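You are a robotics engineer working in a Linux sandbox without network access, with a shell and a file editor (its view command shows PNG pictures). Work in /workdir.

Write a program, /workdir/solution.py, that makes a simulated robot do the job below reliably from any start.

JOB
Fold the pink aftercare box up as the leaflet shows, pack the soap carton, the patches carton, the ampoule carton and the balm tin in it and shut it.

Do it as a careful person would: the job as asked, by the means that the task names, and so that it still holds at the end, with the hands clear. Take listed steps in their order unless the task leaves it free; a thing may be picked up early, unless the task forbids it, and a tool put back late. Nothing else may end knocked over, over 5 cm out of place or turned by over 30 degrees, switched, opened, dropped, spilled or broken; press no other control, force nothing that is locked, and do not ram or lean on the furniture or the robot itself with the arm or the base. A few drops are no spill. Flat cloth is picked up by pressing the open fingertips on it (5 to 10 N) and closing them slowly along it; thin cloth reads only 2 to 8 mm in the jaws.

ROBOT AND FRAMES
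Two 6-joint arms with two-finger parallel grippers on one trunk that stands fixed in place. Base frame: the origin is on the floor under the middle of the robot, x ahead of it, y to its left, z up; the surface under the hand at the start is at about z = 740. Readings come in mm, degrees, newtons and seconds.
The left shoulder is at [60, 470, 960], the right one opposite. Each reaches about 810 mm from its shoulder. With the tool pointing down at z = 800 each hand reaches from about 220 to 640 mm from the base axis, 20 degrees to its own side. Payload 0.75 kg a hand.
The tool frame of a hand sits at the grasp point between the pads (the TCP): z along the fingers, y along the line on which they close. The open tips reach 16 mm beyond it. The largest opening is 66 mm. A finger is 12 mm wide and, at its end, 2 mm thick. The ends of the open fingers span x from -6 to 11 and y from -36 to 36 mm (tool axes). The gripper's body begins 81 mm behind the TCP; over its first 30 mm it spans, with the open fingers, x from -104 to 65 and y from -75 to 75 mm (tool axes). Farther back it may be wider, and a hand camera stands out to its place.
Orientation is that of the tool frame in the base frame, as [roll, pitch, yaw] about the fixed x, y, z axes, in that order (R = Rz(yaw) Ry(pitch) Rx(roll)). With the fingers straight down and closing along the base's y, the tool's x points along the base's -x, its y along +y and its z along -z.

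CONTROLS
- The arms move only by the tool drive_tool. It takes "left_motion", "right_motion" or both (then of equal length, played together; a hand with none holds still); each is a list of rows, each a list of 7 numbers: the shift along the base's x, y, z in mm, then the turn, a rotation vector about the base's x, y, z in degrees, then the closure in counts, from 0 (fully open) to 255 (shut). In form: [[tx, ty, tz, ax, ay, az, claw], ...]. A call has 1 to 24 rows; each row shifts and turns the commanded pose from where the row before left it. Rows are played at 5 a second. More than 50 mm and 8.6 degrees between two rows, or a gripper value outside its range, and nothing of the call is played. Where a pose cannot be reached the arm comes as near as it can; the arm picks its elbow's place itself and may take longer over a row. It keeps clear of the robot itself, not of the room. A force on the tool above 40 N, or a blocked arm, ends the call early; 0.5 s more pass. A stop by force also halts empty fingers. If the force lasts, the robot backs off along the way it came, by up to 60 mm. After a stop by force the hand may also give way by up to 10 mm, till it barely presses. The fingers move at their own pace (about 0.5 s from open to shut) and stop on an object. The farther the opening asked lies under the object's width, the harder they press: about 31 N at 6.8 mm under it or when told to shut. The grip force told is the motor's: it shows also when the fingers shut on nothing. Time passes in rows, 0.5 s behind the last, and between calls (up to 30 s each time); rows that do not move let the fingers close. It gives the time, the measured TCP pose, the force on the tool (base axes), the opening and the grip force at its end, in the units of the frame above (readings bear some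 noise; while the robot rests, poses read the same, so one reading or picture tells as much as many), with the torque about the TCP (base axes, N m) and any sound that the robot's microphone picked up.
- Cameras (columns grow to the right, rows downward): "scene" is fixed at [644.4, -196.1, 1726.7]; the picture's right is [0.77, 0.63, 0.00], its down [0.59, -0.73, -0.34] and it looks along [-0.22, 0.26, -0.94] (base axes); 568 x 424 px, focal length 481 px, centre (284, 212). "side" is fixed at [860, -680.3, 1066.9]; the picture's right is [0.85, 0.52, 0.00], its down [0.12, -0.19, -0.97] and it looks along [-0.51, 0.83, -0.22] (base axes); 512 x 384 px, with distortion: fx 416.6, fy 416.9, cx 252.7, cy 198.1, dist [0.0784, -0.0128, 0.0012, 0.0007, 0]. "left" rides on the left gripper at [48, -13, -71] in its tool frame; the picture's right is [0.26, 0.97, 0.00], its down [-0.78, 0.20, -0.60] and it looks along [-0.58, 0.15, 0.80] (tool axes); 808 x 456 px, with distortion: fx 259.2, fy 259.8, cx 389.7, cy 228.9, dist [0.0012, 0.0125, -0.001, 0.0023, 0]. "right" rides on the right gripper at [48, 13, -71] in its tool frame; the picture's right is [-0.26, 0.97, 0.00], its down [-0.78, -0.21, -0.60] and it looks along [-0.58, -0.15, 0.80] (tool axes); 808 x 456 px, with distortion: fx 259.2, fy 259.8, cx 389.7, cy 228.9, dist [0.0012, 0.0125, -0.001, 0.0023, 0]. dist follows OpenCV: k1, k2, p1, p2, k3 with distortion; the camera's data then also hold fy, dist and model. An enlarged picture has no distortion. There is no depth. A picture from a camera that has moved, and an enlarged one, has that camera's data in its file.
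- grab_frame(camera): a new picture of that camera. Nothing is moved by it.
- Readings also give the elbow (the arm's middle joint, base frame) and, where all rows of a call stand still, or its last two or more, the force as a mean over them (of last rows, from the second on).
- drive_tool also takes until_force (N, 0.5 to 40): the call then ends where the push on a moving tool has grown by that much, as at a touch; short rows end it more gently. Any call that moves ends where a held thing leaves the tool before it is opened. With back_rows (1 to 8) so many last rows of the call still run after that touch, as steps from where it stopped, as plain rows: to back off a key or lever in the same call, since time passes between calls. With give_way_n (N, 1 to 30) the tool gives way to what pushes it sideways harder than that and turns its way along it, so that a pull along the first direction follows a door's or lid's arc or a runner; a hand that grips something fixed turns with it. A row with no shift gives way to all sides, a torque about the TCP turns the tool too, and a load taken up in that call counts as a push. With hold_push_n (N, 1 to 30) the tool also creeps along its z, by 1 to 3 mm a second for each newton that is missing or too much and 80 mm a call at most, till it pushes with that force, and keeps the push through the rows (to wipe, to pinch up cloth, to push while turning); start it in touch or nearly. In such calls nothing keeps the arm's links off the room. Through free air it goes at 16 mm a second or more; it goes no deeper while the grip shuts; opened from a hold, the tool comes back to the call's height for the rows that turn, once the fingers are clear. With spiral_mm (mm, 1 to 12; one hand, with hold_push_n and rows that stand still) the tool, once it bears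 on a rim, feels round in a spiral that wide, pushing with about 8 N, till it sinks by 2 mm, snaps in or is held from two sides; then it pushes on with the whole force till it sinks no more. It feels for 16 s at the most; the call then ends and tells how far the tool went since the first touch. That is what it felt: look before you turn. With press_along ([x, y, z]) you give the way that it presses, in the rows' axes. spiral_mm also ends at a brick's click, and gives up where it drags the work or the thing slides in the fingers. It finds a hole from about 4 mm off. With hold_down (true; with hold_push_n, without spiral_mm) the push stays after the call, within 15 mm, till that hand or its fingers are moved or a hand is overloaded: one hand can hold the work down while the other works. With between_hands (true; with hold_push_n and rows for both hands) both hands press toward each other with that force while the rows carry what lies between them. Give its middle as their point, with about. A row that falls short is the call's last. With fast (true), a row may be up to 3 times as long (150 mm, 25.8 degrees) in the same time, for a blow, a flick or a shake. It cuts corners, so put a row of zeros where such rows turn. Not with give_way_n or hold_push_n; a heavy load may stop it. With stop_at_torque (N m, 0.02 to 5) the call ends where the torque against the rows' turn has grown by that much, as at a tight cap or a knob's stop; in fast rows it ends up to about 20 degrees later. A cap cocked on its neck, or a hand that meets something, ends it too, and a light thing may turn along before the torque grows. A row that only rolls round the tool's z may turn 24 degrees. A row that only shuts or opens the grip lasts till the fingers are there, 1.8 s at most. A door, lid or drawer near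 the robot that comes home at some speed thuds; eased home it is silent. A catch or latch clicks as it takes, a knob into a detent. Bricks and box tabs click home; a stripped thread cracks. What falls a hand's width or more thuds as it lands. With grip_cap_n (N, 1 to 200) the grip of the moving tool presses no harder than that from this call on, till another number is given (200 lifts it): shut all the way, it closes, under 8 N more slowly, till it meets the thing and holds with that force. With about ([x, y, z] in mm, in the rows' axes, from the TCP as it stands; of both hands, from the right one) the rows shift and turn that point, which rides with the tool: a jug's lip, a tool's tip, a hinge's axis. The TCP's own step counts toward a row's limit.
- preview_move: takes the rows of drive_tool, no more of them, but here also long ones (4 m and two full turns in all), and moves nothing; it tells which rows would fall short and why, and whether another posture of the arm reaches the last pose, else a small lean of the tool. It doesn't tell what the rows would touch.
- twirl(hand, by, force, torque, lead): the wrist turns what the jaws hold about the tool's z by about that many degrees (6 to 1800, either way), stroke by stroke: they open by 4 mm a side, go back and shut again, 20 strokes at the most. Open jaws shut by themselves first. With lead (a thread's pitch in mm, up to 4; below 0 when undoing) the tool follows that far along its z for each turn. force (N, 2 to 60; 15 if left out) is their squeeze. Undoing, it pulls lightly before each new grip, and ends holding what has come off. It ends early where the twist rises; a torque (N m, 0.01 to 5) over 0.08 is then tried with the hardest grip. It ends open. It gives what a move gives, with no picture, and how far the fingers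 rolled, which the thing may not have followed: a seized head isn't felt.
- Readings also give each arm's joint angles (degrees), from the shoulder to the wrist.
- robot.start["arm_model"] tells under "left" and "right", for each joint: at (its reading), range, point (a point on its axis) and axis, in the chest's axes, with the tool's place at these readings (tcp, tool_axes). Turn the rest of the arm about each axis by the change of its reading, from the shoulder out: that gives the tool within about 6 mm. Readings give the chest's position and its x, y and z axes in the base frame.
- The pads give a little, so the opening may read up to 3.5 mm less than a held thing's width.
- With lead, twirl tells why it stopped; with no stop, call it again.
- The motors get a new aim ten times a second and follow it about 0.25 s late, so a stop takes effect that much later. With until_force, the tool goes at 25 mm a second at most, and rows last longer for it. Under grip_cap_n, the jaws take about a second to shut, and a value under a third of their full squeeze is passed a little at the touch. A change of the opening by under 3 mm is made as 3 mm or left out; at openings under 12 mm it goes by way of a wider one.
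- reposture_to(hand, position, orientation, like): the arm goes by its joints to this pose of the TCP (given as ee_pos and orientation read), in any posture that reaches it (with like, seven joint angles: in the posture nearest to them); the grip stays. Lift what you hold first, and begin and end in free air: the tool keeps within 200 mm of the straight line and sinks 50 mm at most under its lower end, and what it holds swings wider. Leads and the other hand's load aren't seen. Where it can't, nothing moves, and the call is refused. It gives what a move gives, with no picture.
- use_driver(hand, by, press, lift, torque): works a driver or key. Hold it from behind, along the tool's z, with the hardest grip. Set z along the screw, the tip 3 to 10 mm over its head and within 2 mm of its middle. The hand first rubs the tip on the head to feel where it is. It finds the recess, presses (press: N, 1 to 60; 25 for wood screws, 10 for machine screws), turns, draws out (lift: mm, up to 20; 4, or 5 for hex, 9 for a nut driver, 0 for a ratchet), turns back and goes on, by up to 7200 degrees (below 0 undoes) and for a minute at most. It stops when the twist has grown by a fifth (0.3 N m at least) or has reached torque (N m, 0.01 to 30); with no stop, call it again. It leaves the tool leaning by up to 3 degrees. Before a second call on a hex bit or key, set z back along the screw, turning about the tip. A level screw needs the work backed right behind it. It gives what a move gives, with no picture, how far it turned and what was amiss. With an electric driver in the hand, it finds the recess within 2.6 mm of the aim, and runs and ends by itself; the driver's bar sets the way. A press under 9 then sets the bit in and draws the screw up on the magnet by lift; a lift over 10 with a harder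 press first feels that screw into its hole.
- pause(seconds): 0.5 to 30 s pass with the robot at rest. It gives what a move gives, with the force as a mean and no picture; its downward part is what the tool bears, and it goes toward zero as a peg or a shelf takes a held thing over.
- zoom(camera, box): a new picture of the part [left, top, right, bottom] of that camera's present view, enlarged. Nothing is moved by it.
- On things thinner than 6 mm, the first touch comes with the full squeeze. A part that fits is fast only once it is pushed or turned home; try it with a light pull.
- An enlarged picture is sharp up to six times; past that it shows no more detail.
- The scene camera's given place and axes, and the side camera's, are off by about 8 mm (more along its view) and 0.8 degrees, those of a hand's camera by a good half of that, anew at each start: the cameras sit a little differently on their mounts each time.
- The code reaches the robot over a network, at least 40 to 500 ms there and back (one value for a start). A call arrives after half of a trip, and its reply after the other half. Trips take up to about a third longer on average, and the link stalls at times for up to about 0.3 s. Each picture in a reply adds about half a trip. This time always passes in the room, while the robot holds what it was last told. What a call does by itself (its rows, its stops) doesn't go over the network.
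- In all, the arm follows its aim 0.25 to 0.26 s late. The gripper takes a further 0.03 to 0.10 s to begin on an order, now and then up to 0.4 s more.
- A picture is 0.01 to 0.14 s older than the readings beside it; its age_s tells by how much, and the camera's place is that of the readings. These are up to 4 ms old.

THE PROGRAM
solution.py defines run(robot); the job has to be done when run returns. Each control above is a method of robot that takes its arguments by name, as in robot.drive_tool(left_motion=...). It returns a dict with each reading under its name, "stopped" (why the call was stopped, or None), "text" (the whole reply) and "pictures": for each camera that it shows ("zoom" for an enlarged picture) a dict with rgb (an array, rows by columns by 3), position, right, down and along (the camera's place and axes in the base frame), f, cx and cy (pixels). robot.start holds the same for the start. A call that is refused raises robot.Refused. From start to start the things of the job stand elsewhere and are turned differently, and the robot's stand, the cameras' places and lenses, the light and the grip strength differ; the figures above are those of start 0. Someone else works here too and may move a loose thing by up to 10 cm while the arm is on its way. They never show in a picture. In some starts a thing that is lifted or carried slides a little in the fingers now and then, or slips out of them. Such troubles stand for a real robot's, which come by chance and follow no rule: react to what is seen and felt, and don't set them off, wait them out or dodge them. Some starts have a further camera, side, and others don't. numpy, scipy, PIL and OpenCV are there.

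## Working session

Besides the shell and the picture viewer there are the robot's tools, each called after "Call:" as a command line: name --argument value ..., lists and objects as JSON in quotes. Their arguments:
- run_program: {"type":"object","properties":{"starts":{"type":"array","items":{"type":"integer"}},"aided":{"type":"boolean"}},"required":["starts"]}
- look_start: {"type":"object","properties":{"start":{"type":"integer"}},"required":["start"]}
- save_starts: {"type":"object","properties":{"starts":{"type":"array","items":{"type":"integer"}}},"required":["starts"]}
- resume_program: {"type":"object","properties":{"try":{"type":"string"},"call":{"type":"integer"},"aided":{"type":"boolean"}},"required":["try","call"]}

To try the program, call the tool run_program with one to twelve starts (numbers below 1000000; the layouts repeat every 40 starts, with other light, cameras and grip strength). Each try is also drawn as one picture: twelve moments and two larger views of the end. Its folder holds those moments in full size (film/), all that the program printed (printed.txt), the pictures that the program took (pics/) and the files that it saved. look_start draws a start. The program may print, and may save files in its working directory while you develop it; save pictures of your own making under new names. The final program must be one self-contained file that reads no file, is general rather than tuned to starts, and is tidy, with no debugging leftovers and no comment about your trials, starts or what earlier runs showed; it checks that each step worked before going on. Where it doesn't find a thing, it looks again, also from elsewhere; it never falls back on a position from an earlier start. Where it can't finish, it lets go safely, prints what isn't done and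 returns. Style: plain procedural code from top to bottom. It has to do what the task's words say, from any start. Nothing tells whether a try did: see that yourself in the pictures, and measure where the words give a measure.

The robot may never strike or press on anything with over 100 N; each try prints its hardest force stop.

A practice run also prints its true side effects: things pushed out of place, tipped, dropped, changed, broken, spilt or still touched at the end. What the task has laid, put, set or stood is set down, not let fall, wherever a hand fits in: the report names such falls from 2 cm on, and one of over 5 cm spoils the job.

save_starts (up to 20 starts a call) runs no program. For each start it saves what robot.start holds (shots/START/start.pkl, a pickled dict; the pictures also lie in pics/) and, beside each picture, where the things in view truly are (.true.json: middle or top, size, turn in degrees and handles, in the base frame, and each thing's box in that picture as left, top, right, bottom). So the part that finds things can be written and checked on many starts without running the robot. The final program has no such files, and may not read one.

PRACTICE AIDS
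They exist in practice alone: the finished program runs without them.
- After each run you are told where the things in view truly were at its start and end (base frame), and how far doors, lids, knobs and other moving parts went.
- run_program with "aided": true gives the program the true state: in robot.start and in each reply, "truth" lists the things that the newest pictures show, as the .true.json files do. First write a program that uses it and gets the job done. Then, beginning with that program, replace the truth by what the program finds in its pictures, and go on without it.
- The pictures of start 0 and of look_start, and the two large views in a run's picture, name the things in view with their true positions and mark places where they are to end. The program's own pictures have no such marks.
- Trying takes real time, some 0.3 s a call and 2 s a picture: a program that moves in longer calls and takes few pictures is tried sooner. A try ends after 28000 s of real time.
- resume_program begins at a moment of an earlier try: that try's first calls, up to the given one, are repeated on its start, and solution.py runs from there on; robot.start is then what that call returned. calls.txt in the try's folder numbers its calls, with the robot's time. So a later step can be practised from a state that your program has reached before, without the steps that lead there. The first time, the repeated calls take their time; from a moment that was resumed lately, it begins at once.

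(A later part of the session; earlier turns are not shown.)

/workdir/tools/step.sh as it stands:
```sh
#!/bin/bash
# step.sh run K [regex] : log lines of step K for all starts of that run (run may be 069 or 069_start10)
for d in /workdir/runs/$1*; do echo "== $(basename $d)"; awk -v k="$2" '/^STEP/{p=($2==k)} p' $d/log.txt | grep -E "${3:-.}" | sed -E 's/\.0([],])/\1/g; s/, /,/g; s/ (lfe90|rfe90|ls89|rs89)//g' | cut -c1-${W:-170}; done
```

```bash
cd /workdir && cat tools/dbg.py; cat tools/ridge.py; python tools/ridge.py 081 | cut -c1-200 | head -50; ls runs | grep ^081
```

```text
# ---- dev harness
import pickle,sys,base64,zlib
DBG=dict(n=0,truth=[],looks=[]); FIRST,LAST,BLOB=0,99,{}; WATCH=True
SHORT={n:''.join(w[0] for w in n.split()) for n in NAMES[1:]}; SHORT.update(lid='lid',flap='fl')
def LOG(*a): print(*a,file=open('log.txt','a'))
def r1(v,k=1): return str(np.round(np.asarray(v,float),k).tolist()).replace(' ','').replace('.0,',',').replace('.0]',']')
def truth_of(T):
    out={}
    for t in T or []:
        n=t['name'].replace('pink aftercare box ','').replace('lid wing','wing').replace('lid flap','flap')
        if 'now' in t and n in SHORT: out[n]=t['now']
        elif t['name']=='pink aftercare box': out['box']=t
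        elif t['name'].endswith(('carton','tin','board')): out[t['name'].split()[0]]=t
    return out
class Spy:
    def __init__(s,r): s.r=r; s.start=r.start; s.Refused=r.Refused
    def __getattr__(s,k):
        def f(**kw):
            DBG['n']+=1
            try: z=getattr(s.r,k)(**kw)
            except s.Refused as e: LOG('  REFUSED',DBG['n'],str(e)[:150]); raise
            if z.get('pictures'):
                DBG['truth']=truth_of(z.get('truth')); DBG['pic']=DBG['n']
                if 'heard' in z.get('text',''): LOG('  HEARD in picture',DBG['n'])
            else:
                o=[l[:130] for l in z.get('text','').split('\n') if l and not l.startswith(('clock','left_','right_','chest','truth','left joints','right joints')) and 'left the tool' not in l]
                o=[l for l in o if not l.startswith('stops so far')]
                if o: LOG('  TEXT',DBG['n'],o[:2])
                if 'box' in state and 'aim' in arms.get('right',{}):
                    state['readings']=z; f=sys._getframe(1)
                    while f.f_code.co_name in('go','play','wait','set_command','resync','go'): f=f.f_back
                    hs=[h for h in HANDS if h+'_motion' in kw] or HANDS
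                    _print(DBG['n'],f.f_code.co_name,'STOP'*bool(z['stopped']),*[f"{h[0]} {r1(tip_now(h))} off {r1((chain(arms[h]['model'],true_joints(h))[0]-arms[h]['aim'].p)@state['box'][0])} F {r1(reading(h,'wrist_force')@state['box'][0],0)} w {reading(h,'gripper_width')}/{arms[h]['aim'].width:.0f} g {reading(h,'grip_force')}" for h in hs],file=open('trace.txt','a'))
            return z
        return f
def peek(tag='',zoom=None,size=150):
    """truth from the fixed cameras, and maybe a close side picture"""
    if not WATCH or DBG.get('dry'): return
    T={}
    for cam in ('side',) if 'side' in DBG['cams'] else ('scene',):
        sd=DBG['cams'][cam]; d=in_base(state['box'],np.array(zoom or (0,40,30),float))-sd['position']; D=d@sd['along']; u=sd['f']*(d@sd['right'])/D+sd['cx']; v=sd['f']*(d@sd['down'])/D+sd['cy']; w=(size if zoom else 260)*sd['f']/D
        state['robot'].zoom(camera=cam,box=[max(0,int(u-w)),max(0,int(v-w*.75)),min(sd['size'][1],int(u+w)),min(sd['size'][0],int(v+w*.75))]); T.update(DBG['truth'])
    b=T.get('box'); LOG('   ~',tag,DBG['n'],' '.join(f'{SHORT[k]}{v:.0f}' for k,v in T.items() if k in SHORT and abs(v)>2),b and r1(b['centre'][:2]+[b['yaw'],b['tilt']],0))
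_see_box,_look,_hand_view=see_box,look,hand_view
def see_box(view,doubt,*a):
    fit=DBG['fit']=_see_box(view,doubt,*a); DBG['searches']+=1; return fit
def look(hand,doubt=(),still=False):
    rec=dict(hand=hand,doubt=doubt,box=state['box'],angles=dict(state['angles']),estimate=state['estimate'].copy(),mount=arms[hand]['mount'],model=arms[hand]['model'],calibrated=state['calibrated'],covariance=state['covariance'].copy(),still=still)
    DBG['searches']=0; ok=_look(hand,doubt,still); fit=DBG['fit']; T=DBG['truth']; b=T.get('box')
    rec.update(n=DBG['pic'],truth=T,ok=ok,readings={k:v for k,v in state['readings'].items() if k.startswith(hand)}); DBG['looks'].append(rec); pickle.dump(DBG['looks'],open('looks.pkl','wb'))
    f=sys._getframe(1)
    while f.f_code.co_name in('approach','<genexpr>','<lambda>','wrapped','look_at_panel','look_at_front','look_at_lid'): f=f.f_back
    A=fit['angles']; show=[k for k in A if any(k in g for g in doubt) or abs(A[k]-T.get(k,A[k]))>5]
    if rec['calibrated'] or not ok: LOG(' look',DBG['pic'],f.f_code.co_name,hand[0],'' if ok else 'FAILED',['','','direct','wide'][DBG['searches']],f"{fit['found']}/{fit['share']:.2f}/{fit['sure']:.1f}",r1([*state['box'][1][:2],yaw_of(state['box'][0])],0),
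        'err',b and r1([*(state['box'][1][:2]-b['centre'][:2]),yaw_of(state['box'][0])-b['yaw']],0),'nudge',r1(abs(state['estimate'][NUDGES[hand]]).max()),' '.join(f"{SHORT[k]}={A[k]:.0f}({T.get(k,np.nan):.0f})" for k in show))
    return ok
def logged(name,after=None):
    g=globals()[name]
    def wrapped(*a,**k):
        r=g(*a,**k); LOG('  ',name,DBG['n'],*[r1(x) if isinstance(x,float) else x for x in a if isinstance(x,(str,int,float))],'->',r1(r) if isinstance(r,float) else r if isinstance(r,(bool,int)) else '',after(*a) if after else ''); return r
    globals()[name]=wrapped
_fit_item,_look_for=fit_item,look_for; DBG['items']=[]
def fit_item(view,name,near,span):
    r=_fit_item(view,name,near,span)
    if span>6: DBG['ifit']=r
    return r
def look_for(name,near,span,*o):
    before=dict(state['items']); ok=_look_for(name,near,span,*o); p,m,most,col=DBG['ifit']; T=DBG['truth']; t=T.get(name.split()[0]); f=sys._getframe(1)
    while f.f_code.co_name in('still_there','<genexpr>','wrapped'): f=f.f_back
    DBG['items'].append(dict(tag=f.f_code.co_name+' '+name,name=name,near=near,span=span,items=before,n=DBG['pic'],truth=T,box=state['box'],angles=dict(state['angles']),estimate=state['estimate'].copy(),mount=arms['right']['mount'],model=arms['right']['model'],readings={k:x for k,x in state['readings'].items() if k.startswith('right')})); pickle.dump(DBG['items'],open('items.pkl','wb'))
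    LOG(' item',DBG['pic'],f.f_code.co_name,name[:4],'' if ok else 'FAILED',f'{m:.0f}/{most:.0f}/{col:.0f}','in box',r1((p[:3]-UP*ITEMS[name].size[2]/2-state['box'][1])@state['box'][0],0),'err',t and r1([*(p[:3]-t['centre']),(p[5]-t['yaw']+90)%180-90 if name!=TIN else 0],0),t and t['tilt'] or '')
    return ok
for n_ in ('pick_up','rake','move_aside','swing_lid_over','tuck_flap','shut_on_edge','catch_edge','bend_panel','slide_blank','roll_front','press_tabs_home','lift_lid','push_lid_up','land_on_ridge'): logged(n_)
_wait=wait
def wait(s):
    _wait(s)
    if s>=2: peek(sys._getframe(1).f_code.co_name)
_print=print
def print(*a,**k):
    if 'file' in k: return _print(*a,**k)
    LOG('PRINT',DBG['n'],*a); _print(*a)
def mark(k):
    pickle.dump((k,DBG['n'],DBG['cams'],{a:b for a,b in state.items() if a not in('robot','readings')},{h:{a:(tuple(b) if a=='aim' else b) for a,b in arms[h].items()} for h in HANDS},{a:b for a,b in state['readings'].items() if a!='pictures'}),open(f'st_{k}.pkl','wb'))
def run(robot):
    robot=Spy(robot); first=FIRST
    if BLOB:
        first,DBG['n'],DBG['cams'],s,a,r=pickle.loads(zlib.decompress(base64.b64decode(BLOB[min(BLOB,key=lambda k:np.abs(np.array(k)-np.r_[robot.start['left_ee_pos'],robot.start['right_ee_pos']]).sum())]))); state.update({'guesses':(),**s},robot=robot,readings=r); arms.update(a)
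        for h in HANDS: arms[h]['aim']=Pose(*arms[h]['aim']); arms[h].setdefault('last',(*arms[h]['sent'],0)); arms[h]['adrift']=True
    else:
        DBG['cams']={c:{**{k:v for k,v in p.items() if k!='rgb'},'size':p['rgb'].shape} for c,p in robot.start['pictures'].items()}; start_up(robot)
    for k,(name,step) in list(enumerate(STEPS))[first:LAST+1]:
        LOG('STEP',k,name,'call',DBG['n'],'t',round(state['readings']['clock'])); mark(k)
        if not attempt(name,step): LOG('GAVE UP'); return
        if k==0: LOG('  offsets',r1(state['estimate'][:12]))
    LOG('END call',DBG['n'],'t',round(state['readings']['clock'])); mark(k+1); peek('end')
import sys,glob,re
for d in sorted(glob.glob('/workdir/runs/'+sys.argv[1]+'*')):
    out=[]
    for l in open(d+'/trace.txt'):
        m=re.match(r'(\d+) (press_tabs_home|land_on_ridge)\s+l (\S+) off (\S+) F (\S+)',l)
        if m and ' r [' not in l:
            p=eval(m[3]); 
            if p[2]<60: out.append(f"{m[2][0].upper()}{m[1]}({p[0]:.0f},{p[1]:.1f},{p[2]:.1f};{eval(m[5])[2]:.0f})")
    c=[l.split()[1] for l in open(d+'/log.txt') if 'click' in l]
    print(d[-7:],' '.join(out[:14]),'clicks',c)
start33 L428(-73,-61.4,57.0;20) P430(-73,-60.5,56.5;32) L435(-72,-57.5,55.1;13) P437(-75,-51.1,46.3;28) L442(-72,-62.5,55.8;18) P444(-71,-61.5,55.4;31) L449(-72,-59.1,55.1;17) P451(-71,-58.4,54.7;29) 
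start34 L357(-71,-60.7,57.2;18) P359(-70,-59.8,56.7;28) L364(-70,-58.9,56.5;16) P366(-70,-57.7,55.8;30) L371(-71,-63.2,54.8;14) P373(-71,-62.1,54.7;30) clicks ['372']
start35 L532(-73,-59.0,56.6;18) L534(-72,-60.5,56.4;15) P536(-72,-60.5,56.2;32) clicks ['537']
start36 L615(-75,-59.3,57.6;16) L617(-73,-62.0,58.3;19) P619(-73,-61.2,57.8;29) clicks ['620']
start37 L486(-75,-56.9,45.1;4) L488(-70,-64.6,55.5;14) L490(-75,-57.7,45.4;4) L492(-75,-53.6,45.1;5) L494(-71,-61.2,53.2;10) P496(-77,-54.8,43.1;22) L501(-70,-63.5,55.6;13) P503(-77,-53.1,41.5;22) L50
start38 L381(-73,-61.8,57.4;20) P383(-73,-60.3,56.6;30) L388(-73,-59.2,56.8;16) P390(-73,-58.5,56.5;31) L395(-72,-64.3,56.2;14) P397(-72,-64.0,55.6;33) L402(-72,-60.7,55.7;14) P404(-72,-60.3,55.2;30) 
start39 L491(-75,-59.5,56.0;16) P493(-75,-59.7,55.4;30) L498(-74,-58.5,55.9;16) P500(-74,-58.0,55.4;28) L505(-73,-62.5,55.3;14) P507(-74,-61.9,54.5;29) L512(-73,-56.6,54.8;13) L514(-74,-63.8,54.8;13) 
start40 L397(-78,-57.2,45.4;2) L399(-79,-62.3,45.9;1) L401(-76,-53.6,45.9;3) L403(-78,-60.6,45.9;2) L405(-78,-61.1,45.9;2) L407(-77,-61.9,45.4;3) L409(-77,-57.0,46.2;2) L411(-78,-60.3,45.7;2) L413(-79
start42 L433(-68,-59.9,56.8;15) P435(-68,-59.9,56.7;30) clicks ['436']
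start43 L384(-71,-58.2,56.4;15) L386(-70,-61.9,56.6;18) P388(-70,-61.2,56.2;30) L393(-71,-58.3,56.4;15) P395(-71,-56.7,55.8;29) L400(-73,-62.0,55.8;15) P402(-73,-60.5,55.3;29) L407(-73,-58.5,55.7;14) 
081_start33
081_start34
081_start35
081_start36
081_start37
081_start38
081_start39
081_start40
081_start42
081_start43
```

```bash
cd /workdir && for s in 33 34 38 39 43; do echo "== $s"; tools/step.sh 081_start$s 5 'press_tabs|click|roll_front' | cut -c1-150; done; for s in 33 34 35 36 38 39 43; do echo "== $s"; grep -E 'swing_lid|tuck_flap' runs/081_start$s/trace.txt | tail -n +4 | head -4 | cut -c1-170; tools/step.sh 081_start$s 15 'look|tuck' | head -4 | cut -c1-170; done
```

```text
== 33
== 081_start33
   roll_front 420 ->  
 look 425 press_tabs_home l   235/0.98/0.4 [374,92,-30] err [0,1,1] nudge 0.2 wt=84(60) iw=96(119)
   ~ press_tabs_home 433 iw112 fw90 wt67 ls88 rs88 [375,89,-30,1]
   ~ press_tabs_home 440 fw90 iw112 wt68 ls88 rs88 [375,89,-30,0]
   ~ press_tabs_home 447 iw105 fw90 wt75 [373,90,-30,0]
  TEXT 452 ['heard: click,click']
   ~ press_tabs_home 454 fw90 iw100 wt80 [374,90,-30,0]
   ~ press_tabs_home 457 iw90 fw90 wt90 [373,90,-30,0]
   press_tabs_home 459 2 ->  
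== 34
== 081_start34
   roll_front 349 ->  
 look 354 press_tabs_home l   241/0.97/0.4 [374,105,-30] err [4,6,1] nudge 0.3 wt=84(60) iw=96(120)
   ~ press_tabs_home 362 iw114 fw90 wt66 ls88 rs88 [371,98,-31,1]
   ~ press_tabs_home 369 iw102 fw90 wt78 [370,98,-31,0]
  TEXT 372 ['heard: click,click']
   ~ press_tabs_home 376 iw100 fw90 wt80 [370,98,-31,0]
   ~ press_tabs_home 379 iw96 wt84 fw90 [370,98,-31,0]
   press_tabs_home 381 2 ->  
== 38
== 081_start38
   roll_front 373 ->  
 look 378 press_tabs_home l   219/0.96/0.4 [375,96,-32] err [0,-0,0] nudge 0.3 wt=84(60) iw=96(119)
   ~ press_tabs_home 386 fw90 iw114 wt66 ls88 rs88 [376,96,-32,1]
   ~ press_tabs_home 393 fw90 iw111 wt70 ls88 rs88 [376,95,-32,0]
   ~ press_tabs_home 400 fw90 iw106 wt75 [376,96,-32,0]
   ~ press_tabs_home 407 fw90 iw102 wt78 [376,96,-33,0]
  TEXT 413 ['heard: click,click']
   ~ press_tabs_home 414 fw90 iw100 wt80 [376,96,-33,0]
   ~ press_tabs_home 417 iw94 fw90 wt86 [376,96,-33,0]
   press_tabs_home 419 2 ->  
== 39
== 081_start39
   roll_front 483 ->  
 look 488 press_tabs_home l   213/0.96/0.4 [371,97,-31] err [-8,0,1] nudge 0.4 wt=84(60) iw=96(119)
   ~ press_tabs_home 496 fw90 iw116 wt64 ls88 rs88 [380,95,-31,2]
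   ~ press_tabs_home 503 fw90 iw112 wt68 ls88 rs88 [380,95,-32,2]
   ~ press_tabs_home 510 fw90 iw106 wt74 ls88 rs88 [378,97,-32,2]
   ~ press_tabs_home 521 fw90 iw102 wt79 [378,97,-31,2]
  TEXT 530 ['heard: click,click']
   ~ press_tabs_home 532 fw90 iw100 wt80 [377,98,-31,2]
   ~ press_tabs_home 535 iw90 fw89 wt89 [377,98,-31,1]
   press_tabs_home 537 2 ->  
== 43
== 081_start43
   roll_front 376 ->  
 look 381 press_tabs_home l   248/0.95/0.4 [372,97,-31] err [8,7,1] nudge 0.4 wt=84(60) iw=96(119)
   ~ press_tabs_home 391 fw90 iw115 wt64 ls88 rs88 [364,89,-32,1]
   ~ press_tabs_home 398 fw90 iw112 wt68 ls88 rs88 [363,90,-33,0]
   ~ press_tabs_home 405 fw90 iw108 wt73 ls88 rs88 [362,91,-33,0]
   ~ press_tabs_home 412 fw90 iw104 wt77 [362,91,-33,0]
  TEXT 419 ['heard: click,click']
   ~ press_tabs_home 421 fw90 iw100 wt80 [362,91,-33,0]
   ~ press_tabs_home 424 iw91 fw90 wt89 [361,91,-33,0]
   press_tabs_home 426 2 ->  
== 33
888 swing_lid_over  l [-0.9,66.6,60.9] off [-0.9,11.6,4.9] F [2,5,3] w 65.8/66 g 0.0
889 swing_lid_over  l [-0.9,58.5,54.2] off [-0.9,3.5,-1.9] F [1,4,4] w 66.0/66 g 0.1
890 swing_lid_over  l [-0.7,54.9,57.5] off [-0.8,3.7,-2.8] F [6,4,-4] w 54.8/55 g 0.1
891 tuck_flap  r [-0.2,-30.5,146.7] off [-0.2,-1.9,-1.7] F [2,-12,-1] w 43.8/44 g 0.3
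== 081_start33
 look 867 hold_front r   88/0.98/1.3 [316,26,-46] err [2,2,0] nudge 0.1 
 look 878 shut_lid r   239/0.91/0.6 [344,56,-41] err [1,3,1] nudge 0.2 fl=59(48)
 look 882 shut_lid l   198/0.99/0.8 [345,55,-42] err [2,2,0] nudge 0.2 bw=39(38) lid=-3(-0) fl=51(48)
== 34
750 swing_lid_over  l [-0.9,59.4,64.5] off [-0.9,4.3,8.5] F [3,2,4] w 66.0/66 g 0.1
751 swing_lid_over  l [-1.5,54.3,56.8] off [-1.5,-0.7,0.7] F [3,4,5] w 66.0/66 g 0.1
752 swing_lid_over  l [-2.2,56.3,59.9] off [-2.2,5,-0.3] F [8,5,-2] w 55.1/55 g 0.2
753 tuck_flap  r [-0.1,-31,146.5] off [-0.1,-2.7,-0.7] F [3,-12,-1] w 44.4/44 g 0.0
== 081_start34
 look 729 hold_front r   89/0.98/1.3 [318,24,-47] err [-1,-0,-1] nudge 0.1 
 look 740 shut_lid r   243/0.87/0.6 [345,53,-42] err [-1,-0,-0] nudge 0.1 wt=85(79) fl=64(52)
 look 744 shut_lid l   137/0.86/1.0 [346,55,-42] err [-0,2,0] nudge 0.5 wt=85(79) bw=35(38) lid=3(-1) fl=54(52)
== 35
959 swing_lid_over  l [-1.1,67.9,60.8] off [-1.1,12.8,4.8] F [-0,4,4] w 66.0/66 g 0.1
960 swing_lid_over  l [-1.4,59.3,53.6] off [-1.4,4.4,-2.6] F [1,3,4] w 66.0/66 g 0.0
961 swing_lid_over  l [-0.2,55.5,59.4] off [-0.3,4.2,-0.8] F [8,5,-4] w 55.4/55 g 0.0
962 tuck_flap  r [-0.2,-28.8,146.3] off [-0.2,-0.8,0.2] F [2,-11,-1] w 43.9/44 g 0.2
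== 081_start35
 look 938 hold_front r   50/1.00/1.7 [310,20,-44] err [-2,-1,1] nudge 0.0 
 look 949 shut_lid r   264/0.89/0.6 [349,56,-42] err [1,-1,1] nudge 0.3 fl=66(55)
 look 953 shut_lid l   182/0.97/0.9 [350,54,-43] err [2,-3,0] nudge 0.3 bw=39(38) lid=-2(-1) fl=57(55)
== 36
1049 swing_lid_over  l [-2.6,66.6,64.3] off [-2.6,11.5,8.3] F [1,3,4] w 65.5/66 g 0.1
1050 swing_lid_over  l [-2.8,58.8,57.9] off [-2.8,3.9,1.7] F [1,3,4] w 65.9/66 g 0.3
1051 swing_lid_over  l [-3.2,56.8,61.1] off [-3.2,5.6,0.8] F [7,5,-4] w 55.1/55 g 0.0
1052 tuck_flap  r [-1.3,-29.7,147.8] off [-1.3,-1.3,0.3] F [3,-12,-1] w 44.0/44 g 0.1
== 081_start36
 look 1028 hold_front r   85/0.99/1.4 [319,23,-46] err [4,1,-0] nudge 0.1 
 look 1039 shut_lid r   254/0.84/0.6 [347,54,-42] err [5,1,0] nudge 0.1 wt=84(79) fl=64(53)
 look 1043 shut_lid l   179/0.98/0.9 [347,54,-41] err [5,1,1] nudge 0.3 wt=84(79) bw=38(37) lid=-1(-1) fl=53(53)
== 38
869 swing_lid_over  l [0,57.6,58] off [0,2.6,1.9] F [4,4,4] w 65.7/66 g 0.6
870 swing_lid_over  l [-0.1,54.8,54.6] off [-0.2,-0.1,-1.6] F [3,3,4] w 65.7/66 g 0.3
871 swing_lid_over  l [-0.2,52.3,58.3] off [-0.2,1,-2] F [9,4,-2] w 54.5/55 g 0.1
872 tuck_flap  r [-2.4,-31,148.1] off [-2.3,-2.3,-0.3] F [3,-13,-2] w 43.7/44 g 0.0
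== 081_start38
 look 848 hold_front r   94/0.98/1.4 [319,25,-46] err [-2,0,1] nudge 0.2 
 look 859 shut_lid r   260/0.90/0.6 [344,54,-42] err [-2,-0,-0] nudge 0.2 fl=61(50)
 look 863 shut_lid l   175/0.97/0.9 [344,55,-42] err [-2,1,0] nudge 0.2 bw=38(39) lid=2(-0) fl=51(50)
== 39
952 swing_lid_over  l [-3.2,70.3,62] off [-3.3,15.3,6] F [1,5,4] w 65.5/66 g 0.0
953 swing_lid_over  l [-3.3,60.5,54.9] off [-3.3,5.5,-1.3] F [-1,4,6] w 65.8/66 g 0.2
954 swing_lid_over  l [-2.6,57.8,56.7] off [-2.7,6.6,-3.6] F [6,4,-3] w 54.6/55 g 0.0
955 tuck_flap  r [1.9,-29.9,157.3] off [1.9,-1.9,10.6] F [1,-6,7] w 44.2/44 g 0.0
== 081_start39
 look 931 hold_front r   93/0.99/1.4 [316,22,-47] err [-2,5,0] nudge 0.1 
 look 942 shut_lid r   255/0.88/0.6 [345,54,-42] err [-1,4,1] nudge 0.2 fl=65(53)
 look 946 shut_lid l   189/0.98/0.8 [345,53,-42] err [-1,3,1] nudge 0.3 bw=40(38) lid=-3(-0) fl=56(53)
== 43
822 swing_lid_over  l [-0.4,59.6,61.9] off [-0.4,4.6,5.8] F [2,2,4] w 65.7/66 g 1.0
823 swing_lid_over  l [0.2,58.9,54.8] off [0.1,3.9,-1.2] F [1,5,7] w 66.0/66 g 1.7
824 swing_lid_over  l [0.1,61.7,55.2] off [-0.1,10.4,-5] F [9,8,-4] w 55.8/55 g 2.2
846 swing_lid_over  r [0.6,-94.6,29.8] off [0.6,-4.5,-4.2] F [2,-5,4] w 23.1/24 g 0.0
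== 081_start43
 look 801 hold_front r   85/0.98/1.4 [316,26,-46] err [-1,0,-0] nudge 0.2 
 look 812 shut_lid r   239/0.89/0.7 [343,54,-42] err [-2,-1,-1] nudge 0.1 fl=66(55)
 look 816 shut_lid l   193/0.95/0.9 [345,57,-42] err [0,2,-1] nudge 0.7 bw=38(38) lid=-1(-0) fl=57(55)
```

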